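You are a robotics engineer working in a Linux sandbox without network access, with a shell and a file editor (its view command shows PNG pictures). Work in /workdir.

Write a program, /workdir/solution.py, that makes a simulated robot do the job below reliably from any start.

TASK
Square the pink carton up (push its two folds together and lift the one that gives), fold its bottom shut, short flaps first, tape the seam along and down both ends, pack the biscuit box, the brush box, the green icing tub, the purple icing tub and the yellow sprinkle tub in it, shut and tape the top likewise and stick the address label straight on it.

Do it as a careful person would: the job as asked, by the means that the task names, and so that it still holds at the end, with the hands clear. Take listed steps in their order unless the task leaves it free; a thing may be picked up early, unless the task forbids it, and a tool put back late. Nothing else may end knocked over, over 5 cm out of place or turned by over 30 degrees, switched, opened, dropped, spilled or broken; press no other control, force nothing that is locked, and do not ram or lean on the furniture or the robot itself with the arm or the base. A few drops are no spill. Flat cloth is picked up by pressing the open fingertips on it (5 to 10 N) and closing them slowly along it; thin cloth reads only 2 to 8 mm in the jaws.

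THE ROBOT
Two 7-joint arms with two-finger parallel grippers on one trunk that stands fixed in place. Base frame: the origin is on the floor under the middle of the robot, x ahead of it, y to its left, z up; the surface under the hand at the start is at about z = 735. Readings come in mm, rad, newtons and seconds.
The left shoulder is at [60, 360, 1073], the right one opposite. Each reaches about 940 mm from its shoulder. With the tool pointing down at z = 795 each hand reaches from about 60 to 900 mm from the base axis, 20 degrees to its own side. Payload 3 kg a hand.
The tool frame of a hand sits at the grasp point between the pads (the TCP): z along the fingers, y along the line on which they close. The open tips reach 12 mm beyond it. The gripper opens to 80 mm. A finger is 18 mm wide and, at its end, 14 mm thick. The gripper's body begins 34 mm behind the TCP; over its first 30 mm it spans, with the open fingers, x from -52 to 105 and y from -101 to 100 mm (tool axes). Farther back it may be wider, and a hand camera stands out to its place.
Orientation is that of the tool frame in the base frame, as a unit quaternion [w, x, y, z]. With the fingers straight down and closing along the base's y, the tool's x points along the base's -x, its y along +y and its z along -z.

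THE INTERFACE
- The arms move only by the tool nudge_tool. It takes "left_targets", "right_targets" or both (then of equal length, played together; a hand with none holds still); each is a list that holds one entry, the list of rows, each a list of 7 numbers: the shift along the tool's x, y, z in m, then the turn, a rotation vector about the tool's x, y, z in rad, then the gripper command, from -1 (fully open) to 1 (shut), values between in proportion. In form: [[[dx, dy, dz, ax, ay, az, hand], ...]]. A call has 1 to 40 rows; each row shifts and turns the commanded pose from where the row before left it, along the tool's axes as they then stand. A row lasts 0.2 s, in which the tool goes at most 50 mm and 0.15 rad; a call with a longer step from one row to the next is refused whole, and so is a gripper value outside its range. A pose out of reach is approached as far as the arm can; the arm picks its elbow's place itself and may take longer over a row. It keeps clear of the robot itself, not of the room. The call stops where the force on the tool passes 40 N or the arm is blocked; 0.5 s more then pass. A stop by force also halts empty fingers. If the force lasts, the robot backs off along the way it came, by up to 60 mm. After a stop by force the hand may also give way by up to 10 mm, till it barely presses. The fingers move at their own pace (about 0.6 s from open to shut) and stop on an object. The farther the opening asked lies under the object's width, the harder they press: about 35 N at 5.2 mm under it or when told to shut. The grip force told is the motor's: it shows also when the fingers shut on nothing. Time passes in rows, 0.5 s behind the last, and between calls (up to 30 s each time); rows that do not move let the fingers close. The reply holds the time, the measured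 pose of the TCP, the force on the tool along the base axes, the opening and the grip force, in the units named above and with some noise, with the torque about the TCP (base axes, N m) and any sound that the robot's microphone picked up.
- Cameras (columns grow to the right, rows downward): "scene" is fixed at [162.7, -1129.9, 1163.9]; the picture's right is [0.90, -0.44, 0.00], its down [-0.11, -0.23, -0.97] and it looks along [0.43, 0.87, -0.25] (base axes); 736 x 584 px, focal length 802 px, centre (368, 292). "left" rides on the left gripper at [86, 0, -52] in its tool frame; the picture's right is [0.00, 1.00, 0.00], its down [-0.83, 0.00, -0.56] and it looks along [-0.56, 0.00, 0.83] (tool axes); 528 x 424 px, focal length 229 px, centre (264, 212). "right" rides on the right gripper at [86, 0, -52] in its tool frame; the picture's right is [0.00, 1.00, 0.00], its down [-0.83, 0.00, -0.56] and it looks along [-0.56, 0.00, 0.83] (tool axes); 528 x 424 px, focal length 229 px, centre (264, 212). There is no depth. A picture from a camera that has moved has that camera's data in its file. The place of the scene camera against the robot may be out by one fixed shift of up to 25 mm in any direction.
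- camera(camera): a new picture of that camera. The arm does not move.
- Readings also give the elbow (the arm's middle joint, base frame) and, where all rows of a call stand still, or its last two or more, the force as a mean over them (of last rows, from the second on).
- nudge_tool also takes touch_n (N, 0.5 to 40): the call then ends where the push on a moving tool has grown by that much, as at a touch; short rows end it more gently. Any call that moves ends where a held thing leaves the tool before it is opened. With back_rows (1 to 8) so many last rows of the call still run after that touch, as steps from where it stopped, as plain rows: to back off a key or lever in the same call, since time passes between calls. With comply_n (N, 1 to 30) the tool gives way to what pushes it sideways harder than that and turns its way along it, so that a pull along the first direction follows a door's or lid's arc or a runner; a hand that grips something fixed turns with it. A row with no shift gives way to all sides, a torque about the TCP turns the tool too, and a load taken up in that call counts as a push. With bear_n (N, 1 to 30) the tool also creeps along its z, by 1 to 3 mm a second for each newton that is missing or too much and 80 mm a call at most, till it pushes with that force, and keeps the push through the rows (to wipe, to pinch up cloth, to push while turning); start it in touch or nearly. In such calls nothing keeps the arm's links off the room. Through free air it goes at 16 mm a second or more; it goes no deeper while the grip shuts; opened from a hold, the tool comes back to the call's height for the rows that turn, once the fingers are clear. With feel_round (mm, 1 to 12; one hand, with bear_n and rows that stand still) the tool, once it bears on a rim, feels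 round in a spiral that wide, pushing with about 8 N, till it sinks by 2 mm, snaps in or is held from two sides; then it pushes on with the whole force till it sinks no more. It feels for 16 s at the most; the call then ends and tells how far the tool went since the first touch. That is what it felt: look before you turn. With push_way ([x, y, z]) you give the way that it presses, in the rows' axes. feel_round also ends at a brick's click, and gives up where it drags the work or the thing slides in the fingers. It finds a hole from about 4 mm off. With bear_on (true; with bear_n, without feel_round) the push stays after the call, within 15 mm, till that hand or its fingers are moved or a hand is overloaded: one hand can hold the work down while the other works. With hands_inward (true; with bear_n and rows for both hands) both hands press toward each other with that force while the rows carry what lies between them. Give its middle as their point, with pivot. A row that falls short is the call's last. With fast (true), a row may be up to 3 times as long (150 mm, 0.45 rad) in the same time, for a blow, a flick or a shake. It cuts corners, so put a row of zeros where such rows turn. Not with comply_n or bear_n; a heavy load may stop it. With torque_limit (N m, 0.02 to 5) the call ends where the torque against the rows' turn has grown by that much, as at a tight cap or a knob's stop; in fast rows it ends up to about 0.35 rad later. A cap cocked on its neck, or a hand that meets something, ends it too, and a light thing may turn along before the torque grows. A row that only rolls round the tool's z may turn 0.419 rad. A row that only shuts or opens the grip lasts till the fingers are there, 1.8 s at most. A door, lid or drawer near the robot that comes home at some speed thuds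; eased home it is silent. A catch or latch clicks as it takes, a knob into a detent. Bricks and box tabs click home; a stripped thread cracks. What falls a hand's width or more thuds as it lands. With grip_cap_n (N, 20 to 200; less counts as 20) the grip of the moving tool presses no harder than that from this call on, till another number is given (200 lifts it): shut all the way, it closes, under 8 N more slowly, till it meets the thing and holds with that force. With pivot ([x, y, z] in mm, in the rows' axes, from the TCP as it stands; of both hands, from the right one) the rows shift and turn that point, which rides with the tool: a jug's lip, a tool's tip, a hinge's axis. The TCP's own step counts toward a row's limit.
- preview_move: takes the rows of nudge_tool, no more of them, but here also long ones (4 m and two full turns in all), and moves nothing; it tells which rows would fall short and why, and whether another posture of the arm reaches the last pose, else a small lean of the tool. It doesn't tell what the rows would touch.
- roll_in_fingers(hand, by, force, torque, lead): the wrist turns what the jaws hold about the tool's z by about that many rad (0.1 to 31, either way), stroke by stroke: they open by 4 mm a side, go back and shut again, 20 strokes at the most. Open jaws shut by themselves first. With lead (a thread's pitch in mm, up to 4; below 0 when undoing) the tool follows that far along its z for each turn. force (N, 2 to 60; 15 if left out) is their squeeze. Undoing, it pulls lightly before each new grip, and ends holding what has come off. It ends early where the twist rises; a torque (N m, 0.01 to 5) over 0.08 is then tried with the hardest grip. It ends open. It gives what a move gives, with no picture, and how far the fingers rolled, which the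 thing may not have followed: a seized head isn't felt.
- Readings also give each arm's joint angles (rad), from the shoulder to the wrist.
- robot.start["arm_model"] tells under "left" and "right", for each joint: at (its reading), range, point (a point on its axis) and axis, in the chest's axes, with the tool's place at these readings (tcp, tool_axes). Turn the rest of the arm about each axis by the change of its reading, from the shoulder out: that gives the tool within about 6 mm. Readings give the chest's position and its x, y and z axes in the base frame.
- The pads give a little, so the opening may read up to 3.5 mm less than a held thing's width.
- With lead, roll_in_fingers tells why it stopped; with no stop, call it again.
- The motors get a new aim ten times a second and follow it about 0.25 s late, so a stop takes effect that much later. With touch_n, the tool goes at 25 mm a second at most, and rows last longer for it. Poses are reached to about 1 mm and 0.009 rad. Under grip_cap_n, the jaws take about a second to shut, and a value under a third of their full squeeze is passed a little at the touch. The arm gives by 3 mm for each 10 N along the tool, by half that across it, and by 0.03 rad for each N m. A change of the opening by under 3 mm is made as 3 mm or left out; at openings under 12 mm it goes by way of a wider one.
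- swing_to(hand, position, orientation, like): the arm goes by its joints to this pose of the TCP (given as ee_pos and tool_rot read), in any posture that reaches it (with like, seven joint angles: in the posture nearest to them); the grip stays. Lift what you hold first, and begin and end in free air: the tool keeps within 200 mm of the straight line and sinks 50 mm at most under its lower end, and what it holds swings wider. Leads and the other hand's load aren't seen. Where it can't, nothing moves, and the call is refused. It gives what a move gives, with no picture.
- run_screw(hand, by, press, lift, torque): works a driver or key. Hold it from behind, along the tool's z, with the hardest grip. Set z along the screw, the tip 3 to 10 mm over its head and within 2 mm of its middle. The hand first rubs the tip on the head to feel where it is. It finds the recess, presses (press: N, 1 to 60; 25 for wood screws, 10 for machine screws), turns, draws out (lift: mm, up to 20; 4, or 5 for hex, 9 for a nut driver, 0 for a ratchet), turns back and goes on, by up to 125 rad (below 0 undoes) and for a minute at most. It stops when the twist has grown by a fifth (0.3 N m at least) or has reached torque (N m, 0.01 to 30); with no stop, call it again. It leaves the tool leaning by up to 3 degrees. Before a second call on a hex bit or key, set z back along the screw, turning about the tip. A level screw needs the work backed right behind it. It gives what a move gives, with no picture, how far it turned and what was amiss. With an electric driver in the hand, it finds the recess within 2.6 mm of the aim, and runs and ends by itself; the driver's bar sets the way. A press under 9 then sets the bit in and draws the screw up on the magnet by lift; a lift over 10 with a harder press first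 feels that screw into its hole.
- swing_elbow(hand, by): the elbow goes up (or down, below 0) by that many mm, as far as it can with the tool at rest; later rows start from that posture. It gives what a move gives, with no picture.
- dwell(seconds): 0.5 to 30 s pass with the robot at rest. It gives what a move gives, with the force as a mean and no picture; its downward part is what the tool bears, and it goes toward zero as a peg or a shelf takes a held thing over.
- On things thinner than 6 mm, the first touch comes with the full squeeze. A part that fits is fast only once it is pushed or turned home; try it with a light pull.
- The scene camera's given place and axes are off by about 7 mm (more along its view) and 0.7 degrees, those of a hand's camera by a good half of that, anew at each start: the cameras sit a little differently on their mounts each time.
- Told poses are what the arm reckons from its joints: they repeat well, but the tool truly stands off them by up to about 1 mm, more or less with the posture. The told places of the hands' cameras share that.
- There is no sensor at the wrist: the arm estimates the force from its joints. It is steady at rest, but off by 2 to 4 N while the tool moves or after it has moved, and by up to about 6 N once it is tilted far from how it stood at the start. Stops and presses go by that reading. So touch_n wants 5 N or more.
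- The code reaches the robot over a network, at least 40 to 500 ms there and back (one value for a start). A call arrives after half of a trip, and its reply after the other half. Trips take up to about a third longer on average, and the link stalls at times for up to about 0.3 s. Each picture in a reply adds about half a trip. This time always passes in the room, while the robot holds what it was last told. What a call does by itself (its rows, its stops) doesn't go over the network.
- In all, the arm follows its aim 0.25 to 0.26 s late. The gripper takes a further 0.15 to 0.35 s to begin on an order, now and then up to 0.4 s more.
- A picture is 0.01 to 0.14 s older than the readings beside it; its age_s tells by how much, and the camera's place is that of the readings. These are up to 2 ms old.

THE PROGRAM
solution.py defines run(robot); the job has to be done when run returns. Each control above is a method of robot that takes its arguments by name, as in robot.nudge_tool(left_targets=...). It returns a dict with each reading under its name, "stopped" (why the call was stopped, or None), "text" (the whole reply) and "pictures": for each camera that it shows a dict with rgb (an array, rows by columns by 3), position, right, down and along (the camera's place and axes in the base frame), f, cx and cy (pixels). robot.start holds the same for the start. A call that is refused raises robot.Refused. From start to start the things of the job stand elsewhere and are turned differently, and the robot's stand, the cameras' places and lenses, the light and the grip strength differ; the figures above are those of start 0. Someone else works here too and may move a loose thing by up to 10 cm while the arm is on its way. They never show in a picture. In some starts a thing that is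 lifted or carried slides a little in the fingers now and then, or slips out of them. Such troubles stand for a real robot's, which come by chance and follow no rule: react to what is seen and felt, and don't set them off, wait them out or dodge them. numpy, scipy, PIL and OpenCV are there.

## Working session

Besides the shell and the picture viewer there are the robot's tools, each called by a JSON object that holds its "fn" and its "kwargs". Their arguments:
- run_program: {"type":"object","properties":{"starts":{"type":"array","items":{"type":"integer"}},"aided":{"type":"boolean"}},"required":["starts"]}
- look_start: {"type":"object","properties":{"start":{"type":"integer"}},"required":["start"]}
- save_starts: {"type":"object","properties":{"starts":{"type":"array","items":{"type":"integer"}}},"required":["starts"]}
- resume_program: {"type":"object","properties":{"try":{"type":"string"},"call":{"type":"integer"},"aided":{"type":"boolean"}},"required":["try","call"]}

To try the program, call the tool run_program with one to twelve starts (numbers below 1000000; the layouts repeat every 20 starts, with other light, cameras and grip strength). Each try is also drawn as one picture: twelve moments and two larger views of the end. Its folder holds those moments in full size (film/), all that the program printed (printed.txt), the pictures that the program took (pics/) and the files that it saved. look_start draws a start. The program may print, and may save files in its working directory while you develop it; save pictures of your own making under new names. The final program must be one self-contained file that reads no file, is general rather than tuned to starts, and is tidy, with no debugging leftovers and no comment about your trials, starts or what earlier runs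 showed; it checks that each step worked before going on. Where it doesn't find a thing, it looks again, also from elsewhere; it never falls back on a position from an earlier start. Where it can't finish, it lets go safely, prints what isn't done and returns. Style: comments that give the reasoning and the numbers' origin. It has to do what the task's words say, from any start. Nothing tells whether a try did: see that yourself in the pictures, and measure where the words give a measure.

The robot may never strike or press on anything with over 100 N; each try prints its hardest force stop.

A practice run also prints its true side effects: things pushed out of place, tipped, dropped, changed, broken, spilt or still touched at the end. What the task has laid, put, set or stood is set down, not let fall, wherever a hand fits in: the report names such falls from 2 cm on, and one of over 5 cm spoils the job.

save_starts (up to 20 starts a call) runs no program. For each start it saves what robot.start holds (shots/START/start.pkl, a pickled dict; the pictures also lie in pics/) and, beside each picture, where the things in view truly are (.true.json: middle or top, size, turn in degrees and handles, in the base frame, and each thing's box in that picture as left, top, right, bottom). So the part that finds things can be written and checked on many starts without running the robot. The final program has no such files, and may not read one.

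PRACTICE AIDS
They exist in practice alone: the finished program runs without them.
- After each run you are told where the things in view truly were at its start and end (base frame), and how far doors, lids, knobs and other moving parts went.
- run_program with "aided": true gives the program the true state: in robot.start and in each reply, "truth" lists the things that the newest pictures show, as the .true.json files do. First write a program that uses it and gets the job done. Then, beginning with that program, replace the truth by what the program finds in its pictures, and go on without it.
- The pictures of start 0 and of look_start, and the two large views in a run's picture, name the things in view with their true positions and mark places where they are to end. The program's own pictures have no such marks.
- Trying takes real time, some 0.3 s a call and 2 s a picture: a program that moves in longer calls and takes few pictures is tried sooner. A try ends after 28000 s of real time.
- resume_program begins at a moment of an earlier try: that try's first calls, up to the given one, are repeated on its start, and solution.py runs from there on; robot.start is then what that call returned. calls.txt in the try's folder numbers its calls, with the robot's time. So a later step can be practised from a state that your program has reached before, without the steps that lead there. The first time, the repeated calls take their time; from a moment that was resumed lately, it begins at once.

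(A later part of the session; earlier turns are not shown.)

```bash
cd /workdir; cat src/a_base.py src/b_arm.py
```

```text
import re
from collections import Counter

import cv2
import numpy as np
from scipy.spatial.transform import Rotation

X, Y, Z = np.eye(3)
DOWN = np.diag([-1.0, 1.0, -1.0])      # tool axes with the fingers straight down
HANDS = ('left', 'right')


class Trouble(Exception):
    """A step has not gone as meant; whoever catches this looks again before going on."""


# ---------------------------------------------------------------- geometry
# Lengths are mm and angles degrees. A pose is (position, matrix of axes); a way is a list of poses.

def vec(*v):
    return np.array(v, float)


def unit(v):
    return np.asarray(v, float) / np.linalg.norm(v)


def sind(a):
    return np.sin(np.radians(a))


def cosd(a):
    return np.cos(np.radians(a))


def heading(v):
    return np.degrees(np.arctan2(v[1], v[0]))


def wrap(angle, period=360):
    return (angle + period / 2) % period - period / 2


def rot(axis, angle):
    return Rotation.from_rotvec(unit(axis) * np.radians(angle)).as_matrix()


def frame(z, x):
    """Axes with this z, and with their x as near to the given one as can be."""
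    z = unit(z)
    x = unit(x - z * np.dot(x, z))
    return np.column_stack([x, np.cross(z, x), z])


def shifted(pose, by):
    return pose[0] + by, pose[1]


def steps_between(a, b, step, turn):
    """How many steps of at most `step` mm and `turn` rad lead from one pose to the other."""
    angle = Rotation.from_matrix(a[1].T @ b[1]).magnitude()
    return int(max(1, np.ceil(max(np.linalg.norm(b[0] - a[0]) / step, angle / turn) - 1e-6)))


def between(a, b, n):
    spin = Rotation.from_matrix(a[1].T @ b[1]).as_rotvec()
    return [(a[0] + (b[0] - a[0]) * k, a[1] @ Rotation.from_rotvec(spin * k).as_matrix())
            for k in np.arange(1, n + 1) / n]


def filled(ways, step, turn):
    """The hands' ways (of equal length) with poses put in between, still in step with each other."""
    out = {hand: [way[0]] for hand, way in ways.items()}
    for k in range(1, len(next(iter(ways.values())))):
        n = max(steps_between(way[k - 1], way[k], step, turn) for way in ways.values())
        for hand, way in ways.items():
            out[hand] += between(way[k - 1], way[k], n)
    return out


def part(ways, start, stop=None):
    return {hand: way[start:stop] for hand, way in ways.items()}


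def paired(moments):
    """A list of (left pose, right pose) as the two hands' ways."""
    return {hand: [m[i] for m in moments] for i, hand in enumerate(HANDS)}


# ---------------------------------------------------------------- the arms

class Arm:
    """One arm's kinematics from robot.start['arm_model'], for many postures at once."""

    # Balls (x, y, z, radius; tool axes) that wrap the gripper's body, its camera and the wrist.
    HAND = np.array([[0, y, -66, 33] for y in (-72, -36, 0, 36, 72)] + [[0, y, -110, 28] for y in (-62, 62)]
                    + [[86, 0, -52, 20], [55, 0, -78, 12], [-36, 0, -66, 18]]
                    + [[0, 0, -115, 44], [0, 0, -160, 46], [0, 0, -207, 52], [0, 0, -240, 46]], float)
    LINK_RADII = vec(65, 70, 60, 58, 36, 50, 55)       # upper arm, elbow, then along the forearm

    def __init__(self, model, chest, side):
        self.side = side
        self.zero, self.limits = np.array(model['at']), np.array(model['range'])
        self.points, self.axes = np.array(model['point']) + chest, np.array([unit(a) for a in model['axis']])
        self.tcp, self.tool = np.array(model['tcp']) + chest, np.array(model['tool_axes']).T
        self.cross = np.array([np.cross(np.eye(3), a) for a in self.axes])
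        self.load = np.zeros((0, 4))                   # balls round what the hand holds

    def forward(self, q):
        d = (q - self.zero)[:, :, None, None]
        turns = np.eye(3) + np.sin(d) * self.cross + (1 - np.cos(d)) * (self.cross @ self.cross)
        R, t = np.tile(np.eye(3), (len(q), 1, 1)), np.zeros((len(q), 3))
        points, axes = np.empty((len(q), 7, 3)), np.empty((len(q), 7, 3))
        for i in range(7):
            points[:, i], axes[:, i] = R @ self.points[i] + t, R @ self.axes[i]
            R = R @ turns[:, i]
            t = points[:, i] - R @ self.points[i]
        return R @ self.tcp + t, R @ self.tool, points, axes

    def inverse(self, pose, q, rounds=3):
        """Damped least-motion steps toward the pose, as the robot takes them; also the error left."""
        for k in range(rounds + 1):
            p, R, points, axes = self.forward(q)
            e = np.hstack([(pose[0] - p) / 300, Rotation.from_matrix(pose[1] @ R.transpose(0, 2, 1)).as_rotvec()])
            error = np.abs(e).max(1)
            if k == rounds or error.max() < 2e-3:
                return q, error
            J = np.concatenate([np.cross(axes, p[:, None] - points) / 300, axes], 2)
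            dq = (J @ np.linalg.solve(J.transpose(0, 2, 1) @ J + 1e-3 * np.eye(6), e[..., None]))[..., 0]
            q = np.clip(q + dq * np.minimum(1, 0.4 / (np.abs(dq).max(1, keepdims=True) + 1e-9)), *self.limits.T)

    def postures(self, pose, now):
        """Distinct postures that reach the pose, from seeds near the present one and spread widely."""
        rng = np.random.default_rng(0)
        q = rng.uniform([-1.0, -0.6, -1.0, 1.2, -2.3, -0.3, -3.4], [1.4, 1.0, 1.0, 2.8, 2.3, 2.8, 1.9], (90, 7))
        q[0], q[1:20] = now, now + rng.normal(0, 0.3, (19, 7))
        q, error = self.inverse(pose, np.clip(q, *self.limits.T), 40)
        kept = []
        for one in q[error < 3e-3]:
            if all(np.abs(one - other).max() > 0.12 for other in kept):
                kept.append(one)
        return np.array(kept).reshape(-1, 7)

    def follow(self, q, way):
        track = []
        for pose in way:
            q, error = self.inverse(pose, q)
            track.append((q, error))
        return map(np.array, zip(*track))

    def balls(self, q):
        """Balls (x, y, z, radius) round the links (the first 7), the gripper (the next 10), the wrist and the load."""
        p, R, points, axes = self.forward(q.reshape(-1, 7))
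        elbow, wrist, beam = points[:, 3], points[:, 4], -self.side * 80 * axes[:, 5]
        forearm = 384 * np.sign(np.sum(axes[:, 4] * (wrist - elbow), 1, keepdims=True)) * axes[:, 4]
        links = np.stack([(points[:, 1] + 2 * points[:, 2]) / 3, elbow, wrist - 0.8 * forearm, wrist - 0.55 * forearm,
                          wrist - 0.28 * forearm + beam, wrist + beam, wrist], 1)
        carried = np.vstack([self.HAND, self.load])
        middles = np.concatenate([links, p[:, None] + carried[:, :3] @ R.transpose(0, 2, 1)], 1)
        radii = np.broadcast_to(np.r_[self.LINK_RADII, carried[:, 3]][:, None], (*middles.shape[:2], 1))
        return np.concatenate([middles, radii], 2).reshape(*q.shape[:-1], -1, 4)


def gap_between(a, b):
    """Least gap between two arms' balls. Gripper against gripper is left out: those are placed on purpose."""
    a, b = a[..., :, None, :], b[..., None, :, :]
    gaps = np.linalg.norm(a[..., :3] - b[..., :3], axis=-1) - a[..., 3] - b[..., 3]
    gaps[..., 7:17, 7:17] = np.inf
    return gaps.min((-1, -2))


def gap_to_blocks(balls, blocks):
    """Least gap to the work top and to blocks that stand on it (x, y, yaw, half length, half width, top)."""
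    x, y, z, r = np.moveaxis(balls, -1, 0)
    gaps = z - TABLE
    for bx, by, yaw, length, width, top in blocks:
        along, across = (x - bx) * cosd(yaw) + (y - by) * sind(yaw), (y - by) * cosd(yaw) - (x - bx) * sind(yaw)
        outside = np.maximum([np.abs(along) - length, np.abs(across) - width, z - top], 0)
        gaps = np.minimum(gaps, np.linalg.norm(outside, axis=0))
    return (gaps - r).min(-1)


def hand_balls(way):
    return np.array([np.c_[p + Arm.HAND[:, :3] @ R.T, Arm.HAND[:, 3]] for p, R in way]).reshape(-1, 4)


def gap_to_room(balls, blocks):
    """Least gap to the wall on the left, to the trunk and, for the links, to what stands on the work top."""
    x, y, _, r = np.moveaxis(balls, -1, 0)
    return np.minimum((np.minimum(535 - y, np.hypot(x + 20, y) - 150) - r).min(-1), gap_to_blocks(balls[..., :7, :], blocks))


def plan(arms, now, ways, blocks, stay=(), alone=False):
    """Postures to begin the ways in, best first, as (score, {hand: joint angles}).

    The robot keeps its posture along rows, so the start has to suit the whole way. The score is the
    least of: room to the joints' limits in rad, gaps in 100 mm, and a penalty for poses out of reach.
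    Hands in `stay` keep the posture they have; with `alone` the other arm will be out of the way.
    """
    ways, found = filled(ways, 40, 0.15), {}
    for hand, arm in arms.items():
        if hand not in ways:
            found[hand] = now[hand][None], np.ones(1), np.zeros(1), arm.balls(now[hand][None])[None]
            continue
        q = now[hand][None] if hand in stay else arm.postures(ways[hand][0], now[hand])
        if not len(q):
            return []
        track, error = arm.follow(q, ways[hand])
        balls = arm.balls(track)
        room = np.minimum(track - arm.limits[:, 0], arm.limits[:, 1] - track).min((0, 2))
        score = np.min([room - 10 * np.maximum(error.max(0) - 0.01, 0), gap_to_room(balls, blocks).min(0) / 100,
                        (balls[:, :, 1, 2].min(0) - 1050) / 300], 0)
        # A short swing, a smooth track and an upright elbow are liked.
        cost = (0.02 * np.linalg.norm(q - now[hand], axis=1) + 0.03 * np.abs(track[:, :, [0, 2]]).mean((0, 2))
                + 0.1 * np.abs(np.diff(track, axis=0, append=track[-1:])).max((0, 2)))
        best = np.argsort(cost - np.minimum(score, 0.35))[:12]
        found[hand] = q[best], score[best], cost[best], balls[::2, best]
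    (ql, sl, cl, bl), (qr, sr, cr, br) = found['left'], found['right']
    score = np.minimum(sl[:, None], sr)
    if not alone:
        score = np.minimum(score, gap_between(bl[:, :, None], br[:, None]).min(0) / 100)
    merit = np.minimum(score, 0.3) + (0.3 * np.minimum(sl, 0.35) - cl)[:, None] + 0.3 * np.minimum(sr, 0.35) - cr
    order = zip(*np.unravel_index(np.argsort(-merit, axis=None), merit.shape))
    return [(score[i, j], {'left': ql[i], 'right': qr[j]}) for i, j in order]


class Bot:
    """The robot, moved by poses in the base frame."""

    HOME = {'left': (vec(480, 300, 1140), DOWN), 'right': (vec(480, -300, 1140), DOWN)}

    def __init__(self, robot):
        self.robot, self.reading, self.heard = robot, dict(robot.start), Counter()
        chest = np.array(robot.start['chest position'])
        self.arms = {hand: Arm(robot.start['arm_model'][hand], chest, side) for hand, side in zip(HANDS, (1, -1))}
        self.aim = {hand: self.pose(hand) for hand in HANDS}
        self.blocks = {}                               # what stands about, by name
        self.opening = {hand: 0 if self.get(hand, 'grip_force') > 5 else min(self.get(hand, 'grip_width'), 80)
                        for hand in HANDS}

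    def get(self, hand, what):
        return np.array(self.reading[f'{hand}_{what}'], float)

    def pose(self, hand):
        w, x, y, z = self.get(hand, 'tool_rot')
        return self.get(hand, 'ee_pos'), Rotation.from_quat([x, y, z, w]).as_matrix()

    def call(self, control, **arguments):
        try:
            reply = getattr(self.robot, control)(**arguments)
        except self.robot.Refused as refusal:
            raise Trouble(f'{control} refused: {refusal}')
        self.reading.update(reply)
        for sounds in re.findall(r'heard: (.*)', reply['text']):
            self.heard.update(sounds.split(', '))
        return reply

    def go(self, ways, step=40, turn=0.13, still=0, jaws=None, **options):
        """Follows the ways by rows of at most `step` mm and `turn` rad, then rests for `still` rows.

        Returns True where a touch that was asked for ended the move; any other stop is a Trouble.
        """
        ways = filled({hand: [self.aim[hand], *way] for hand, way in ways.items()}, step, turn)
        rows = {}
        for hand, way in ways.items():
            way += way[-1:] * still
            if jaws is not None:
                self.opening[hand] = jaws
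            rows[hand] = [[*map(float, R.T @ (q - p) / 1000), *map(float, Rotation.from_matrix(R.T @ Q).as_rotvec()),
                           float(1 - self.opening[hand] / 40)] for (p, R), (q, Q) in zip(way, way[1:])]
        for i in range(0, len(rows[hand]), 40):
            reply = self.call('nudge_tool', **{f'{hand}_targets': [rows[hand][i:i + 40]] for hand in ways}, **options)
            if reply['stopped'] or 'out of reach' in reply['text']:
                self.aim.update({hand: self.pose(hand) for hand in ways})
                if reply['stopped'] and 'touch_n' in options:
                    return True
                raise Trouble(reply['stopped'] or 'a pose was out of reach')
        self.aim.update({hand: way[-1] for hand, way in ways.items()})
        return False

    def move(self, hand, *way, **how):
        return self.go({hand: way}, **how)

    def shift(self, hand, by, **how):
        return self.move(hand, shifted(self.aim[hand], by), **how)

    def jaws(self, hand, opening, still=4, **options):
        self.move(hand, self.aim[hand], jaws=opening, still=still, **options)

    def dwell(self, seconds):
        self.call('dwell', seconds=seconds)

    def options(self, ways, **how):
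        return plan(self.arms, {hand: self.get(hand, 'joint angles') for hand in HANDS}, ways,
                    list(self.blocks.values()), **how)

    def ready(self, ways, jaws=None, stay=(), alone=False):
        """Swings to the first poses of the ways, in postures that suit the whole of them."""
        options = self.options(ways, stay=stay, alone=alone)
        movers = [hand for hand in ways if hand not in stay]
        if jaws is not None and any(self.opening[hand] != jaws for hand in movers):
            self.go({hand: [self.aim[hand]] for hand in movers}, jaws=jaws)
        for hand in movers:
            for score, posture in options[:20]:
                if self.swing(hand, ways[hand][0], posture[hand]):
                    break
            else:
                raise Trouble(f'the {hand} arm finds no way to its place')
            debug('ready', hand, f'{score:.2f}', np.round(posture[hand], 2).tolist())
            options = [o for o in options if np.array_equal(o[1][hand], posture[hand])]

    def swing(self, hand, pose, posture):
        x, y, z, w = map(float, Rotation.from_matrix(pose[1]).as_quat())
        try:
            reply = self.call('swing_to', hand=hand, position=pose[0].tolist(), orientation=[w, x, y, z],
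                              like=posture.tolist())
        except Trouble:
            return False
        self.aim[hand] = self.pose(hand)
        if reply['stopped']:
            raise Trouble(reply['stopped'])
        return True

    def home(self, *hands):
        for hand in hands or HANDS:
            if np.linalg.norm(self.aim[hand][0] - self.HOME[hand][0]) > 5:
                self.ready({hand: [self.HOME[hand]]})
```

```bash
cd /workdir; cat src/c_things.py src/d_truth.py src/f_flaps.py src/g_carry.py
```

```text
# ---------------------------------------------------------------- the things' shapes

TABLE = 735                      # height of the work top
LENGTH, WIDTH, WALL = 210, 150, 101      # the carton between its creases
FLAP, CARD = 75, 3
END = LENGTH / 2 + CARD          # from the carton's middle to the outside of an end wall
TIP = 12.4                       # a fingertip's reach beyond the TCP; it is 18 wide


class Box:
    """The standing carton.

    `rim` is the middle between the upper long creases, `s` points along the seam to the left and `f`
    across it, away from the robot. `skew` is how far the end walls are turned from square, and `flaps`
    tells how far each upper flap is folded in (0 upright, 90 shut), by the way it lies from the middle.
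    """

    def __init__(self, x, y, yaw, upright, skew=0.0, flaps=None):
        self.upright, self.skew, self.flaps = upright, skew, flaps or {}
        self.rim = vec(x, y, TABLE + WALL + (CARD if upright else FLAP + 0.5))
        self.yaw = wrap(yaw - 90, 180) + 90
        self.s = vec(cosd(self.yaw), sind(self.yaw), 0)
        self.f = np.cross(self.s, Z)
        self.top = self.rim + CARD * Z


def tip_pose(point, R, edge):
    """The pose that puts a fingertip's edge (+1: the one on the camera's side) on a point."""
    return point - R @ vec(9 * edge, 0, TIP), R


def leaning(out, lean):
    """Fingers down, the hand leaning by this much toward `out`, with its camera on that side."""
    return frame(-Z * cosd(lean) - out * sind(lean), out)


def see_box(b, *cams):
    T = peek(b, *cams); c = T['pink carton']; a = vec(cosd(c['yaw']), sind(c['yaw']), 0)
    th = [T[n]['now'] for n in T if n.endswith(('left wall', 'right wall'))] + [180 - T[n]['now'] for n in T if n.endswith('back wall')]
    up = c['centre'][2] < 845
    n = np.cross(Z, a) * (-1 if up else 1)
    C = vec(*c['centre']) + n * (1.5 + 75 * sind(th[0])) + a * 75 * cosd(th[0])
    box = Box(C[0], C[1], c['yaw'], up, th[0] - 90)
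    for name, t in T.items():
        if name.endswith('top flap' if up else 'bottom flap'):
            d = vec(*t['pivot']) - box.rim
            k = ('left' if d @ box.s > 0 else 'right') if abs(d @ box.s) > 50 else ('far' if d @ box.f > 0 else 'near')
            box.flaps[k] = t['now']
    debug('box', box.rim, box.yaw, 'tilt', c['tilt'], 'z', c['centre'][2], flaps(T))
    return box


def see_gun(b):
    g = peek(b).get('red tape gun') or {'yaw': 9, 'handles': [[452, -381, 764]]}
    return vec(*g['handles'][0]), rot(Z, g['yaw'])


def see_clutter(b):
    T = peek(b, 'scene', 'left', 'right')
    for name, t in T.items():
        if name.endswith(('tub', 'box', 'gun')):
            b.blocks[name] = (*t['centre'][:2], t['yaw'], t['size'][0] / 2, t['size'][1] / 2, t['foot_top_z'][1])
        if name == 'address label':
            b.blocks['feeder'] = (t['centre'][0] - 14 * sind(t['yaw']), t['centre'][1] + 14 * cosd(t['yaw']), t['yaw'], 60, 71, 810)
    debug(b.blocks)


# ---------------------------------------------------------------- folding flaps

def on_flap(crease, out, angle, radius, lean, edge=-1, off=0):
    """A fingertip's edge on a flap that is folded in by `angle`, `radius` from its crease and `off` above it."""
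    point = crease - out * (radius * sind(angle) - off * cosd(angle)) + Z * (radius * cosd(angle) + off * sind(angle))
    return tip_pose(point, leaning(out, lean), edge)


def from_above(hand, way, rise, out=np.zeros(3)):
    """The way with two poses put before it: one to swing to, clear of the other hand, and one right above it."""
    aside = Y * (60 if hand == 'left' else -60)
    return [shifted(way[0], Z * rise + out + aside), shifted(way[0], Z * rise), *way]


def long_sides(box):
    """Each hand takes the long flap that faces its own side."""
    out = box.f if box.f[1] >= -0.05 else -box.f
    return ('left', out), ('right', -out)


def run_ways(b, ways_for, jaws):
    """Brings the hands above the carton, looks at it once more, and returns the ways for it as it stands then."""
    b.ready(ways_for(see_box(b)), jaws)
    return ways_for(see_box(b))


def splay_long(b):
    def ways_for(box):
        return {hand: from_above(hand, [on_flap(box.rim + out * WIDTH / 2, out, -a, 60, 12, 1)
                                        for a in (-8, *range(10, 91, 10))], 60, 50 * out)
                for hand, out in long_sides(box)}

    ways = run_ways(b, ways_for, 0)
    b.go(part(ways, 1, 3), step=15)
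    b.go(part(ways, 3), step=8)
    b.go({hand: [*way[:5:-1], shifted(way[6], 130 * Z)] for hand, way in ways.items()}, step=15)


def fold_short(b):
    def ways_for(box):
        ways = {}
        for hand, out in (('left', box.s), ('right', -box.s)):
            crease = box.rim + out * LENGTH / 2 - 3.5 * Z
            way = [tip_pose(crease + 14 * out + 70 * Z, leaning(out, 12), -1)]
            way += [on_flap(crease, out, a, r, 12, -1, 1) for a, r in ((0, 70), (15, 69), (30, 67), (45, 64), (60, 61), (77, 58))]
            way += [on_flap(crease, out, a, r, lean, 1) for a, r, lean in
                    ((90, 40, 12), (105, 39, 10), (120, 39, 7), (132, 39, 4), (142, 40, 2), (151, 40, 0), (159, 39.5, 0))]
            ways[hand] = from_above(hand, way, 60)
        return ways

    ways = run_ways(b, ways_for, 50)
    b.go(part(ways, 1, 3), step=15)
    b.go(part(ways, 3), step=6)
    b.dwell(8)
    b.go({hand: [*way[14:8:-1], shifted(way[9], 120 * Z)] for hand, way in ways.items()}, step=10)


def fold_long(b):
    def ways_for(box):
        ways = {}
        for hand, out in long_sides(box):
            crease, R = box.rim + out * WIDTH / 2, leaning(out, 0)
            way = [tip_pose(crease + 70 * out + 40 * Z, R, -1)]
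            way += [tip_pose(crease - out * (FLAP * sind(a) - 3) + Z * (FLAP * cosd(a) - 12 - (a + 45) / 8), R, -1)
                    for a in (-45, -30, -15, 0)]
            way += [on_flap(crease, out, a, r, lean, -1, 2) for a, r, lean in
                    ((10, 56, 2), (20, 54, 5), (35, 50, 9), (50, 46, 13), (65, 42, 16), (74, 40, 16))]
            ways[hand] = from_above(hand, way + [on_flap(crease, out, 92, 25, 18, 1, 2)], 110)
        return ways

    ways = run_ways(b, ways_for, 80)
    b.go(part(ways, 1, 3), step=15)
    b.go(part(ways, 3), step=5)
    b.dwell(8)
    b.go({hand: [*way[12:9:-1], shifted(way[10], 120 * Z)] for hand, way in ways.items()}, step=10)


# ---------------------------------------------------------------- moving the standing carton

def footprint(box):
    """Balls along the foot of the carton's walls."""
    corners = [box.rim * vec(1, 1, 0) + (TABLE + 15) * Z + END * i * box.s + 78 * j * box.f
               for i, j in ((1, 1), (1, -1), (-1, -1), (-1, 1), (1, 1))]
    return np.array([[*(p + (q - p) * k), 0] for p, q in zip(corners, corners[1:]) for k in np.arange(0, 1, 0.1)])


def pinch(box, rise, skew):
    """Each hand on an upright short flap, 45 mm to either side of the seam so that the two pass each other."""
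    R = rot(Z, box.yaw - 90 + skew) @ DOWN
    return [(box.rim + side * (LENGTH + CARD) / 2 * box.s + side * 45 * R[:, 0] + (FLAP - 22 + rise) * Z, R) for side in (1, -1)]


def set_at(b, goal):
    """Takes the open carton by its short flaps, squares it and stands it at the goal."""
    def ways_for(box):
        over = [shifted(pose, side * 70 * Y) for pose, side in zip(pinch(box, 90, box.skew), (1, -1))]
        moments = [over, pinch(box, 90, box.skew), pinch(box, 0, box.skew), pinch(box, 5, box.skew)]
        for k in (0.25, 0.5, 0.75, 1):
            x, y, _ = box.rim + (goal.rim - box.rim) * k
            moments.append(pinch(Box(x, y, box.yaw + (goal.yaw - box.yaw) * k, box.upright), 5, box.skew * (1 - k)))
        return paired(moments + [pinch(goal, 0, 0), pinch(goal, 90, 0)])

    ways = run_ways(b, ways_for, 40)
    b.go(part(ways, 1, 2))
    b.go(part(ways, 2, 3), step=10); st(b)
    b.go(part(ways, 2, 3), jaws=0, still=5); st(b); see_box(b)
    b.go(part(ways, 3, 9), step=10, turn=0.06, still=2); st(b); see_box(b)
    b.go(part(ways, 8, 9), jaws=40, still=5)
    b.go(part(ways, 9), step=15); see_box(b)


def clasp(middle, roll, yaw, pitch, gap):
    """Both hands with their fingertips flat on the end walls, `gap` off them; at roll 0 the cameras are up.

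    Only the tips' flat ends have grip on card, so the hands stay within 10 degrees of the walls' normal.
    """
    s = vec(cosd(yaw), sind(yaw), 0)
    poses = []
    for out in (s, -s):
        up = rot(s, roll) @ Z
        R = frame(-out * cosd(pitch) - up * sind(pitch), up)
        poses.append((middle + out * (END + gap + 9 * sind(abs(pitch))) - R[:, 2] * TIP, R))
    return poses


def turn_ways(box, goal, depth, way_round=1):
    """`depth` is the hands' distance from the taped face."""
    start, end = box.top - depth * Z, goal.rim * vec(1, 1, 0) + (TABLE + depth + 1) * Z
    high = [p * vec(1, 1, 0) + 965 * Z for p in (start, end)]
    roll = 180 * way_round
    moments = [clasp(start + 190 * Z, roll, box.yaw, -25, 50)] + [clasp(start, roll, box.yaw, -7, gap) for gap in (14, -5)]
    moments += [clasp(start + 15 * Z, roll, box.yaw, -7, -5), clasp(high[0], roll, box.yaw, -7, -5)]
    moments += [clasp(high[0] + (high[1] - high[0]) * k, roll * (1 - k), box.yaw + (goal.yaw - box.yaw) * k, 14 * k - 7, -5)
                for k in np.linspace(0.1, 1, 10)]
    moments += [clasp(end + rise * Z, 0, goal.yaw, 7, gap) for rise, gap in ((12, -5), (0, -5), (0, 14))]
    return paired(moments + [clasp(end + 230 * Z, 0, goal.yaw, 25, 50)])


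def turn_over(b, goal):
    box = see_box(b)
    for way_round in (1, -1):
        ways = turn_ways(box, goal, 75, way_round)
        debug(way_round, b.options(ways)[:1], [gap_to_blocks(hand_balls(ways[h]), b.blocks.values()) for h in HANDS])
    way_round = max((1, -1), key=lambda k: b.options(turn_ways(box, goal, 75, k))[0][0])
    ways = run_ways(b, lambda box: turn_ways(box, goal, 75, way_round), 80)
    b.go(part(ways, 0, 2), step=20)
    b.go(part(ways, 2, 3), step=3, still=2); st(b)
    b.go(part(ways, 3, 4), step=4, still=2); st(b); see_box(b)
    b.go(part(ways, 4, 5), step=15)
    b.go(part(ways, 5, 15), step=15, turn=0.1, still=2); st(b); debug(peek(b).get('pink carton'))
    b.go(part(ways, 15, 16), step=15)
    b.go(part(ways, 16, 17), step=3, still=2); st(b); debug(peek(b).get('pink carton'))
    b.go(part(ways, 17, 18), step=3)
    b.go(part(ways, 18), step=20); see_box(b)
```

```bash
cd /workdir; cat src/h_tape.py src/z_dev.py; echo ------; cat dev/e23.py; echo ------; cat dev/e22.py; echo -----; cat dev/e21.py; echo ----; cat dev/e20.py
```

```text
# ---------------------------------------------------------------- the tape gun
# Its axes: origin in the middle of the handle, x toward the roller, y toward the blade's side.

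GUN_GRIP, GUN_ROLLER, ROLLER_RADIUS = vec(55, 0, 0), vec(235.7, -30.1, 0), 13
GUN_TO_TOOL = rot(Y, -17) @ DOWN
GUN_BALLS = np.array([[-45, 0, 0, 22], [-5, 0, 0, 22], [133, 27, 0, 58], [215, -15, 0, 40]], float)


def gun_way(origin, axes):
    pose = origin + axes @ GUN_GRIP, axes @ GUN_TO_TOOL
    return [shifted(pose, Z * rise) for rise in (250, 120, 30, 0, 250)]


def gun_in_hand(b):
    g = peek(b).get('red tape gun'); p, R = b.pose('right')
    if g: debug('   gun in hand', GUN_TO_TOOL @ R.T @ (vec(*g['centre']) - p), GUN_TO_TOOL @ R.T @ (vec(*g['handles'][0]) - p), g['yaw'], g['tilt'])


def take_gun(b):
    way = gun_way(*see_gun(b))
    b.ready({'right': way}, 50)
    b.move('right', *way[1:3])
    b.move('right', way[3], step=5, still=2); st(b, 'down'); gun_in_hand(b)
    b.jaws('right', 0); st(b, 'gripped'); gun_in_hand(b)
    b.arms['right'].load = np.c_[(GUN_BALLS[:, :3] - GUN_GRIP) @ GUN_TO_TOOL, GUN_BALLS[:, 3]]
    b.shift('right', 20 * Z, step=4)
    b.move('right', way[4], step=20); gun_in_hand(b)
    return way


def put_gun(b, way):
    b.ready({'right': way}); gun_in_hand(b)
    b.move('right', *way[1:3], step=20)
    b.move('right', shifted(way[3], 3 * Z), step=3, still=2); st(b, 'down')
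    b.jaws('right', 50)
    b.arms['right'].load = np.zeros((0, 4))
    b.move('right', way[1], step=10)
    b.move('right', way[0])


class Stroke:
    """One strip of tape: up the right end wall, along the seam and down the left end wall."""

    def __init__(self, b, box):
        self.b, self.box, self.place = b, box, None

    def pose(self, along, up, lean, pry=0):
        """The hand's pose with the roller's middle at this place from the top's middle; the handle leads by `lean`.

        With `pry` the hand is turned on by that much about its grip, so that the gun twists in the jaws.
        """
        s = self.box.s
        x, y = -s * sind(lean) - Z * cosd(lean), Z * sind(lean) - s * cosd(lean)
        axes = np.column_stack([x, y, np.cross(x, y)])
        return self.box.top + s * along + Z * up + axes @ (GUN_GRIP - GUN_ROLLER), axes @ rot(Z, -pry) @ GUN_TO_TOOL

    def go(self, *places, **how):
        """Moves through the places (along, up, lean, pry), turning about the roller on the way."""
        way = []
        for place in places:
            place = np.r_[place, 0][:4]
            last = place if self.place is None else self.place
            n = int(np.abs(place - last)[2:].max() / 4) + 1
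            way += [self.pose(*(last + (place - last) * k / n)) for k in range(1, n + 1)]
            self.place = place
        r = self.b.move('right', *way, **how)
        b = self.b; p, R = b.pose('right'); ro = p + R @ GUN_TO_TOOL.T @ (GUN_ROLLER - GUN_GRIP) - self.box.top
        debug('  cmd', vec(*self.place), 'is', vec(ro @ self.box.s, ro[2], ro @ self.box.f), 'tq %.2f' % self.twist(), 'F', b.get('right', 'contact_force'), 'w', b.get('right', 'grip_width'), 'L', b.get('left', 'contact_force'), dict(b.heard))
        return r

    def twist(self):
        return self.b.get('right', 'torque') @ self.box.f

    def press(self, way, step, most):
        """Presses the roller on by steps along `way` (along, up) till tape is heard to come off the roll."""
        self.b.heard.clear()
        for _ in range(int(most / step)):
            self.go(self.place + step * vec(*way, 0, 0), step=step, still=2)
            if self.b.heard['rip']:
                return True
        return False


def tape(b):
    box = see_box(b); k = Stroke(b, box); s, f = box.s, box.f
    NEAR, TOP, FAR = 4, 10, 82
    plan_r = [k.pose(*p) for p in ((-170, 130, 0), (-150, -50, NEAR), (-118, -50, NEAR, 6), (-118, -10, NEAR, 16), (-118, 20, NEAR), (-95, 20, TOP), (10, 13, TOP), (100, 13, TOP), (98, 15, FAR), (125, 0, FAR), (115, -50, FAR), (120, -66, 36), (150, -60, 45), (150, 45, 35))]
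    b.ready({'left': [(vec(580, 420, 1200), DOWN)]}, 80)
    b.ready({'right': plan_r}, alone=True)
    seam = box.top + 82 * s - 7 * Z
    hold = [tip_pose(seam + Z * z, leaning(s, lean), 1) for z, lean in ((180, 10), (90, 10), (60, 10), (2, 10), (0, 30), (0, 58))]
    b.ready({'left': hold + hold[-1:] * 6, 'right': plan_r[:1] * 6 + plan_r[1:7]}, stay=('right',))
    b.move('left', *hold[1:3]); b.move('left', hold[3], step=4, still=2); st(b)
    b.move('left', *hold[4:], turn=0.08); b.jaws('left', 56); st(b)
    k.box = box = see_box(b); gun_in_hand(b)
    k.go((-150, -50, NEAR), step=20)
    k.go((-126, -50, NEAR), step=5, still=3)
    for pry in (1, 2, 3, 4, 6): k.go((-121, -50, NEAR, pry), step=3, turn=0.03, still=2)
    for up, pry in ((-40, 8), (-30, 10), (-20, 12), (-10, 14)):
        k.go((-121, up, NEAR, pry), step=3, still=2)
    gun_in_hand(b)
    k.go((-123, -10, NEAR, 0), (-126, -8, NEAR), (-124, 20, NEAR), (-100, 20, TOP), step=4, turn=0.08, still=3); gun_in_hand(b)
    k.press((0, -1), 1.5, 12)
    level = k.place[1] - 1
    for al in (-70, -40, 10): k.go((al, level, TOP), step=5, still=3)
    see_box(b); peek(b, 'left')
    b.shift('left', 30 * Z + 20 * s, step=5)
    b.shift('left', 100 * Z + 150 * s + 100 * X, step=30)
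    b.ready({'left': [(vec(580, 420, 1200), DOWN)]})
    for al in (50, 100): k.go((al, level, TOP), step=5, still=3)
    k.go((100, 18, TOP), (98, 20, FAR), step=4, turn=0.07, still=3)
    k.box = box = see_box(b); s, f = box.s, box.f
    press = tip_pose(box.top + 62 * f - 10 * s - 10 * Z, leaning(f * cosd(20) + s * sind(20), 20), 1)
    hold = [shifted(press, 110 * Z + 40 * f), shifted(press, 25 * Z), press]
    b.ready({'left': hold + [press] * 4, 'right': plan_r[8:9] * 3 + plan_r[9:13]}, 80, stay=('right',))
    b.move('left', hold[1], step=15); b.move('left', press, step=3, still=2); st(b)
    k.box = box = see_box(b); gun_in_hand(b)
    k.go((118, 18, FAR), (128, 4, FAR), (128, -9, FAR), step=3, still=3)
    k.press((-1, 0), 1.5, 18)
    wall = k.place[0]
    for up in (-18, -28, -38, -48): k.go((k.place[0] - 0.5, up, FAR), step=3, still=3)
    b.heard.clear(); gun_in_hand(b)
    k.go((wall + 4, -48, FAR), (wall + 3, -66, 52), step=3, turn=0.05, still=3)
    for lean in (48, 45, 42, 39, 36, 33, 30):
        k.go((wall + 2, -66, lean), step=2, turn=0.04, still=3)
        if b.heard['snap']: break
    k.go((150, -60, 45), step=3, still=3); see_box(b)
    for pl in ((150, -30, 45), (150, 0, 40), (150, 45, 35)): k.go(pl, step=5, still=2)
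    b.move('left', hold[0], step=15); b.ready({'left': [(vec(580, 420, 1200), DOWN)]})
    k.go((150, 45, 35), (100, 80, 25), (-190, 130, 0), step=20)

# ---- development only
import json
np.set_printoptions(precision=1, suppress=True, linewidth=200)
_LOG = open('log.txt', 'w')
def debug(*a):
    _LOG.write(' '.join(str(x) for x in a) + '\n'); _LOG.flush()
print = debug
_call, _init = Bot.call, Bot.__init__
def _dev_init(self, robot):
    if 'arm_model' not in robot.start: robot.start['arm_model'] = MODEL
    robot.start.setdefault('chest position', [0, 0, 1073.0])
    _init(self, robot); self.truth = {t['name']: t for t in robot.start.get('truth') or []}; self.n = 0
def _dev_call(self, control, **kw):
    try: rep = _call(self, control, **kw)
    except Trouble as e:
        debug('   >>', e); raise
    self.n += 1
    for t in rep.get('truth') or []: self.truth[t['name']] = t
    for l in rep['text'].split('\n'):
        if not any(l.startswith(k) for k in ('t:', 'left_', 'right_', 'chest', 'left joints', 'right joints', 'taken', 'hardest press', 'stops so far')): debug('   >>', l[:300])
    return rep
Bot.call, Bot.__init__ = _dev_call, _dev_init
def st(b, tag=''):
    f = lambda h: f"{h[0].upper()}{b.get(h,'ee_pos')} F{b.get(h,'contact_force')} w{b.get(h,'grip_width')} g{b.get(h,'grip_force'):.0f}"
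    debug(f"{tag} #{b.n} t={b.reading['t']} {f('left')} | {f('right')}")
def peek(b, *cams):
    b.truth = {}
    for c in cams or ('scene',): b.call('camera', camera=c)
    return b.truth
def flaps(T):
    return ' '.join(f"{''.join(w[0] for w in n.split()[2:])}={t['now']:.1f}" for n, t in sorted(T.items()) if 'now' in t and n.startswith('pink'))
MODEL = {'left': {'at': [0.07435, -0.25045, 0.085, 2.34852, 0.0274, 1.04423, 0.14923], 'range': [[-2.86234, 2.86234], [-1.72788, 1.72788], [-2.86234, 2.86234], [0.10472, 3.03687], [-2.86234, 2.86234], [-0.57596, 3.12414], [-3.64774, 2.07694]], 'point': [[60.0, 360.0, 0.0], [60.0, 360.0, 0.0], [-18.1, 365.8, 306.1], [60.8, 352.9, 326.5], [429.9, 297.2, 204.3], [429.9, 297.2, 204.3], [516.8, 284.4, 97.2]], 'axis': [[0.0, 0.0, -1.0], [0.0743, 0.9972, 0.0], [0.2472, -0.0184, -0.9688], [0.156, 0.9875, 0.021], [-0.8548, 0.1243, 0.5038], [0.1424, 0.9898, -0.0027], [0.0018, 0.0024, 1.0]], 'slides': [False, False, False, False, False, False, False], 'tcp': [516.6, 284.2, -2.8], 'tool_axes': [[-1.0, -0.0063, 0.0019], [-0.0063, 1.0, -0.0024], [-0.0018, -0.0024, -1.0]]}, 'right': {'at': [0.35744, 0.18919, 0.06912, 2.05844, -0.01676, 0.89396, 0.43651], 'range': [[-2.86234, 2.86234], [-1.72788, 1.72788], [-2.86234, 2.86234], [0.10472, 3.03687], [-2.86234, 2.86234], [-0.57596, 3.12414], [-3.64774, 2.07694]], 'point': [[60.0, -360.0, 0.0], [60.0, -360.0, 0.0], [115.7, -339.2, 310.4], [189.4, -305.6, 294.9], [508.3, -158.7, 118.9], [508.3, -158.7, 118.9], [588.1, -121.5, 12.0]], 'axis': [[0.0, 0.0, 1.0], [-0.3499, 0.9368, 0.0], [0.1761, 0.0658, 0.9822], [-0.4125, 0.9109, 0.013], [0.7071, 0.3292, -0.6258], [-0.4221, 0.9066, -0.0001], [0.0006, 0.0002, -1.0]], 'slides': [False, False, False, False, False, False, False], 'tcp': [588.2, -121.5, -88.0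], 'tool_axes': [[-1.0, 0.0008, -0.0006], [0.0008, 1.0, 0.0002], [0.0006, 0.0002, -1.0]]}}
CAM_P = vec(86, 0, -52)
CAM_AX = np.column_stack([vec(0, 1, 0), unit([-0.8265, 0, -0.563]), unit([-0.563, 0, 0.8265])])
def cam_pose(eye, target, right):
    al = unit(np.asarray(target, float) - eye); r = unit(np.asarray(right, float) - al * np.dot(right, al))
    R = np.column_stack([r, np.cross(al, r), al]) @ CAM_AX.T
    return np.asarray(eye, float) - R @ CAM_P, R
def far_pic(b):
    box = see_box(b)
    b.ready({'left': [cam_pose(box.top + box.s * 300 + Z * 100, box.top + box.s * 100 - Z * 30, -box.f)]}); peek(b, 'left')
------
def run(robot):
    b = Bot(robot); box = see_box(b); k = Stroke(b, box); s, f = box.s, box.f
    b.arms['right'].load = np.c_[(GUN_BALLS[:, :3] - GUN_GRIP) @ GUN_TO_TOOL, GUN_BALLS[:, 3]]
    FAR = 82
    k.go((100, 11.5, 10), step=5, still=3)
    k.go((100, 22, 10), (98, 24, FAR), step=14, still=3)
    plan_r = [k.pose(*p) for p in ((98, 15, FAR), (125, 0, FAR), (115, -50, FAR), (120, -66, 36), (150, -60, 45))]
    press = tip_pose(box.top + 62 * f - 10 * s - 10 * Z, leaning(f * cosd(20) + s * sind(20), 20), 1)
    hold = [shifted(press, 110 * Z + 40 * f), shifted(press, 25 * Z), press]
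    b.ready({'left': hold + [press] * 4, 'right': plan_r[:1] * 3 + plan_r[1:]}, 80, stay=('right',))
    b.move('left', hold[1], step=15); b.move('left', press, step=3, still=2); st(b)
    k.box = box = see_box(b); gun_in_hand(b)
    k.go((120, 22, FAR), (130, 6, FAR), (130, -7, FAR), step=3, still=3)
    k.press((-1, 0), 1.5, 18)
    wall = k.place[0]
    for up in (-18, -28, -38, -48): k.go((k.place[0] - 0.5, up, FAR), step=3, still=3)
    b.heard.clear(); gun_in_hand(b)
    for lean in (70, 60, 50, 45, 42, 39, 36, 33, 30, 27, 24):
        k.go((wall - 3, -48, lean), step=8, still=3)
        if b.heard['snap']: break
    gun_in_hand(b); peek(b, 'left')
    k.go((135, -48, 45), step=8, still=3)
    for al in range(150, 230, 10): 
        k.go((al, -48, 45), step=5, still=2)
        if b.heard['snap']: break
    b.move('left', hold[0], step=15); b.ready({'left': [(vec(580, 420, 1200), DOWN)]})
    k.go((180, 45, 35), (100, 80, 25), (-190, 130, 0), step=20)
    far_pic(b)
------
def run(robot):
    b = Bot(robot); see_clutter(b)
    way = take_gun(b); tape(b); put_gun(b, way); b.home(); far_pic(b); b.home()
-----
def cl(middle, axes, pitch, gap):
    poses = []
    for out in (axes[:, 0], -axes[:, 0]):
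        up = axes[:, 2]
        R = frame(-out * cosd(pitch) - up * sind(pitch), up)
        poses.append(tip_pose(middle + out * (END + gap), R, 1 if pitch > 0 else 0))
    return poses
def run(robot):
    b = Bot(robot)
    splay_long(b); b.home(); fold_short(b); b.home(); first = True
    for jaws, pitch, gap, kw in ((0, 0, -4, {}), (80, 0, -4, {}), (80, 10, -4, {}), (80, 20, -10, {}), (80, 20, -1, dict(hands_inward=True, bear_n=12)), (80, 0, -1, dict(hands_inward=True, bear_n=12))):
        box = see_box(b); A = box_axes(box); A = rot(Z, -box.skew) @ A; m = box.rim - 25 * Z
        w = paired([cl(m + 150 * Z, A, 10, 45), cl(m, A, pitch, 15), cl(m, A, pitch, gap), cl(m + 20 * Z, A, pitch, gap)])
        if first: b.ready(w, 80); first = False
        b.go(part(w, 1, 2), step=20, jaws=jaws, still=4)
        b.go(part(w, 2, 3), step=3, still=2 if not kw else 12, **kw); st(b, (jaws, pitch, kw))
        b.go(part(w, 3, 4), step=3, still=3, **kw); st(b); see_box(b)
        b.go(part(w, 2, 3), step=3); b.go(part(w, 1, 2), step=5)
        b.aim = {h: b.pose(h) for h in HANDS} if kw else b.aim
----
def run(robot):
    b = Bot(robot); see_clutter(b)
    set_at(b, Box(490, -40, 90, False))
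    splay_long(b); fold_short(b); fold_long(b); b.home()
    way = take_gun(b); tape(b); put_gun(b, way); b.home(); far_pic(b); b.home()
    turn_over(b, Box(490, -40, 90, True)); b.home(); see_box(b)
```

```bash
cd /workdir; cat dev/stand0.py; echo ------; cat dev/e11.py; echo ------; cat dev/b.sh dev/last.sh dev/pic.sh dev/mont.py dev/rect.py dev/off2.py; echo -----; cat dev/dip.py; tail -5 runs/053_start4/calls.txt
```

```text
def standup_ways(o, u, C2, yaw2, peak=131, V=-32, ll=45, lr=45):
    """o: front wall centre on the table; C2: where the carton is to stand; yaw2: its u there. Returns lists of (left, right) poses."""
    v = np.cross(Z, u)
    e = lambda a: u * cosd(a) + Z * sind(a)
    def L(p, lean):
        R = frame(e(lean - 90), -e(lean)); return p - R @ A(-9, 0, 12.4), R
    def Rr(p, lean):
        R = frame(e(-90 - lean), -e(180 - lean)); return p - R @ A(-9, 0, 12.4), R
    P = lambda uu, z: o * A(1, 1, 0) + u * uu + v * V + Z * z
    def state(th, beta, mid, ll, lr, ov, T=np.eye(3)):
        d = 210 * e(beta - th / 2) + 150 * e(beta + th / 2); n = unit(d)
        l, r = L(-d / 2 + n * ov, ll), Rr(d / 2 - n * ov, lr)
        return (mid + T @ l[0], T @ l[1]), (mid + T @ r[0], T @ r[1])
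    ontable = lambda th, ll, lr, ov: state(th, th / 2, P(-105, 737.5) + (210 * e(0) + 150 * e(th)) / 2, ll, lr, ov)
    arc = lambda th, ov: Rr(P(105 + 150 * cosd(th) - ov, 739.5 + 150 * sind(th)), 5)
    W = {}
    W['over'] = [(L(P(-115, 900), 4), Rr(P(264, 900), 5))]
    W['near'] = [(L(P(-115, 760), 4), Rr(P(264, 760), 5))]
    W['down'] = [(L(P(-115, 737), 4), Rr(P(264, 745), 5))]
    pushed = L(P(-94, 737), 4)
    W['push'] = [(pushed, Rr(P(244, 745), 5))]
    W['crack'] = [(pushed, arc(th, 11)) for th in (4, 6, 8)]
    W['open'] = [ontable(12, 4, 5, 10), ontable(16, 4, 5, 9), ontable(20, 4, 5, 8)]
    W['lift'] = [state(20, 6, P(73, 800), 4, 5, 8), state(20, 0, P(73, 850), 20, 20, 8), state(20, 0, P(73, 925), 45, 45, 8)]
    mid0 = P(73, 925); mid1 = A(C2[0], C2[1], 925)
    dyaw = yaw2 - (np.degrees(np.arctan2(u[1], u[0])) - 45)
    T = lambda k: rot(Z, dyaw * k) @ rot(u, -90)
    W['turn'] = [state(20, 0, mid0 + (mid1 - mid0) * k, 45, 45, 8, rot(u, -90 * k)) for k in np.linspace(0, 1, 11)]
    W['square'] = [state(th, 0, mid1.copy(), 45, 45, ov, T(k)) for th, ov, k in ((30, 6, 0), (40, 4.5, .1), (50, 3.5, .3), (60, 3, .5), (75, 2.5, .75), (90, 2, 1))]
    mid1[2] = 735 + 126 - V + 3
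    W['bend'] = [state(th, 0, mid1.copy(), ll, lr, 2, T(1)) for th in (90, 100, 110, 120, peak - 2)]
    mid1[2] -= 3
    W['free'] = [state(th, 0, mid1.copy(), ll, lr, 2, T(1)) for th in (peak - 2, 115, 100, 85, 70)]
    l, r = W['free'][-1]
    W['away'] = [tuple((p - R[:, 2] * 15 + Z * z, R) for p, R in (l, r)) for z in (0, 150)]
    return W
------
def run(robot):
    b = Bot(robot)
    c = b.truth['pink carton']; o = A(*c['centre']); u = A(cosd(c['yaw']), sind(c['yaw']), 0)
    W = standup_ways(o, u, A(455, -10, 0), -105, peak=133, V=-35)
    w = sum(W.values(), [])
    for j, h in enumerate(HANDS): ready(b, h, [x[j] for x in w], 0)
    both(b, W['near']); both(b, W['down'], step=10); st(b)
    both(b, W['push'], step=5, still=3); st(b)
    both(b, W['crack'], step=3, still=2); st(b); angles(b)
    both(b, W['open'], step=4, still=2); st(b); angles(b)
    both(b, W['lift'], step=6, turn=0.05, still=2); st(b); angles(b)
    both(b, W['turn'], step=10, turn=0.06, still=2); st(b); angles(b)
    both(b, W['square'], step=6, turn=0.06, still=2); st(b); angles(b)
    both(b, W['bend'], step=6, still=2); st(b); angles(b)
    both(b, W['free'], step=4); both(b, W['away'], step=20); angles(b)
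    home(b)
    C, a, n = box_truth(b)
    if C[2] < 900: return
    splay_long(b, C, a, n); home(b)
    C, a, n = box_truth(b)
    ways = {}
    for h, d in (('left', -a), ('right', a)):
        H = C + d * 105 - Z * 3
        w = [flap_pose(H, d, phi, r, 15) for phi, r in ((0, 68), (15, 68), (30, 67), (45, 66), (60, 65), (75, 63), (90, 60), (105, 58), (120, 56), (135, 54))]
        ways[h] = [(w[0][0] + d * 12 + Z * 90, w[0][1]), (w[0][0] + d * 12, w[0][1])] + w
        ready(b, h, ways[h])
    b.path({h: ways[h][1:2] for h in HANDS}, step=15); st(b)
    for i in range(2, 12):
        b.path({h: ways[h][i:i + 1] for h in HANDS}, step=6, still=2); st(b); box_truth(b)
    b.path({h: [(ways[h][-1][0] + Z * 150, None)] for h in HANDS}, step=10); st(b); box_truth(b)
    home(b)
------
#!/bin/bash
# b.sh experiment [eyes]
cd /workdir; cat src/a_base.py src/b_arm.py src/c_things.py src/${2:-d_truth}.py src/[e-y]_*.py src/z_dev.py dev/$1.py > solution.py; python3 -m pyflakes solution.py 2>/dev/null | grep undefined; python3 -m py_compile solution.py
#!/bin/bash
d=$(ls -d /workdir/runs/*/ | tail -1); echo $d; cut -c1-${1:-260} $d/log.txt
#!/bin/bash
# pic.sh n cols scale [cam]
cd /workdir; d=$(ls -d runs/*/ | tail -1); python3 dev/mont.py v/m.png $2 $3 $(ls ${d}pics/*${4:-scene}.png | tail -$1 | sed "s/$/$5/")
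import sys,cv2,numpy as np,glob,os
# usage: mont.py out cols scale files...
out,cols,sc=sys.argv[1],int(sys.argv[2]),float(sys.argv[3])
ims=[]
for f in sys.argv[4:]:
    crop=None
    if '@' in f:
        f,c=f.split('@'); crop=[int(x) for x in c.split(',')]
    im=cv2.imread(f)
    if crop: im=im[crop[1]:crop[3],crop[0]:crop[2]]
    im=cv2.resize(im,None,fx=sc,fy=sc,interpolation=cv2.INTER_CUBIC if sc>1 else cv2.INTER_AREA)
    cv2.putText(im,os.path.basename(f)[:-4],(3,14),0,0.5,(0,0,255),1); ims.append(im)
H=max(i.shape[0] for i in ims);W=max(i.shape[1] for i in ims)
rows=(len(ims)+cols-1)//cols
c=np.zeros((rows*H,cols*W,3),np.uint8)
for k,i in enumerate(ims): c[k//cols*H:k//cols*H+i.shape[0],k%cols*W:k%cols*W+i.shape[1]]=i
cv2.imwrite(out,c)
import sys,cv2,numpy as np,json
def load(f):
    c=json.load(open(f[:-4]+'.json')); c={k:np.array(v) for k,v in c.items()}; c['rgb']=cv2.imread(f); return c
def proj(c,P):
    d=np.asarray(P,float)-c['position']; z=d@c['along']
    return np.stack([c['cx']+c['f']*(d@c['right'])/z-0.5, c['cy']+c['f']*(d@c['down'])/z-0.5],-1)
def rect(c,o,u,v,ur,vr,s,grid=10):
    o,u,v=map(lambda a:np.array(a,float),(o,u,v))
    U,V=np.meshgrid(np.arange(ur[0],ur[1],1/s),np.arange(vr[1],vr[0],-1/s))
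    px=proj(c,o+U[...,None]*u+V[...,None]*v).astype(np.float32)
    im=cv2.remap(c['rgb'],px[...,0],px[...,1],cv2.INTER_CUBIC)
    if grid:
        ov=im.copy()
        for a in range(int(np.ceil(ur[0]/grid))*grid,int(ur[1]),grid):
            x=int((a-ur[0])*s); cv2.line(ov,(x,0),(x,im.shape[0]),(255,255,0),1); cv2.putText(im,str(a),(x+1,10),0,0.35,(255,0,0),1);cv2.putText(ov,str(a),(x+1,10),0,0.35,(255,0,0),1)
        for a in range(int(np.ceil(vr[0]/grid))*grid,int(vr[1]),grid):
            y=int((vr[1]-a)*s); cv2.line(ov,(0,y),(im.shape[1],y),(255,255,0),1); cv2.putText(im,str(a),(0,y-1),0,0.35,(255,0,0),1);cv2.putText(ov,str(a),(0,y-1),0,0.35,(255,0,0),1)
        im=cv2.addWeighted(im,0.7,ov,0.3,0)
    return im
import sys,time
src=open('/workdir/solution.py').read().replace("_LOG = open('log.txt', 'w')","_LOG = sys.stdout")
exec(src)
arms={k:Arm(MODEL[k],vec(0,0,1073),sd) for k,sd in zip(HANDS,(1,-1))}
NOW={'left': vec(0.27, -0.4, -0.07, 2.36, -0.03, 1.18, 0.22), 'right': vec(0.06, -0.4, 0.11, 2.36, 0.05, 1.18, 0.15)}
-----
exec(open('/workdir/dev/off2.py').read())
from scipy.spatial import cKDTree
def boxpts(lo,hi,d=4):
    g=np.meshgrid(*[np.linspace(a,b,int((b-a)/d)+2) for a,b in zip(lo,hi)]); return np.stack([x.ravel() for x in g],1)
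body=boxpts((-1,-101,-100),(1,101,-34),4)[:, 1:]; body=np.unique(body,axis=0)
hw=lambda y,z: np.minimum(20+(-34-z)*0.3,32)-6*(np.abs(y)/101)**2*np.minimum(1,(-34-z)/40)
P=[np.c_[k*hw(body[:,0],body[:,1]),body] for k in (-1,-.5,0,.5,1)]
cam=boxpts((-17,-13,-24),(17,13,2),4)@CAM_AX.T+CAM_P
P+=[cam,boxpts((-52,-19,-88),(-48,19,-51)),np.array([[44*cosd(a),44*sind(a),z] for a in range(0,360,8) for z in range(-200,-100,8)]),boxpts((-25,-80,-135),(25,-40,-105),8)]
P=np.vstack(P); print(cam.min(0),cam.max(0))
def carton(al_short,al_long):
    pts=[]
    for out,half,span,a,z0 in ((X,105,75,al_short,836),(-X,105,75,al_short,836),(Y,75,105,al_long,839),(-Y,75,105,al_long,839)):
        t=np.cross(Z,out)
        for u in np.arange(-span,span+1,3):
            for z in np.arange(741,z0+2,3): pts.append(out*half+t*u+Z*z)
            for r in np.arange(0,76,3): pts.append(out*(half+r*sind(a))+t*u+Z*(z0+2+r*cosd(a)))
    return np.array(pts)
def tub(al,ac): return np.array([[al+r*cosd(a),ac+r*sind(a),777] for a in range(0,360,10) for r in (8,16,24)])
if __name__=='__main__':
  for sp in (45,55):
    C=carton(sp,sp)
    for ac in (0,15,30):
        tree=cKDTree(np.vstack([C,tub(-36,30),tub(-36,-30)])); res=[]
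        for al in (18,22,26,30):
          for th in (10,13,16,19,22):
            for lam in (5,10,15,20,25,30):
                R=rot(Y,-th)@leaning(-Y,lam)@rot(Z,180); R=rot(Y,-th)@frame(-Z*cosd(lam)+Y*sind(lam),Y)
                for z in (790,793,796):
                    Q=P@R.T+vec(al,ac,z); d=tree.query(Q)[0]; k=d.argmin(); res.append((round(d.min(),1),al,th,lam,z,P[k].round().tolist()))
        res.sort(reverse=True)
        print(sp,ac)
        for z in (790,793,796): print('   ',[r for r in res if r[4]==z][:3])
156 320.2 s swing_to
157 327.5 s nudge_tool
158 327.6 s camera
159 330.6 s swing_to
160 330.8 s camera
```

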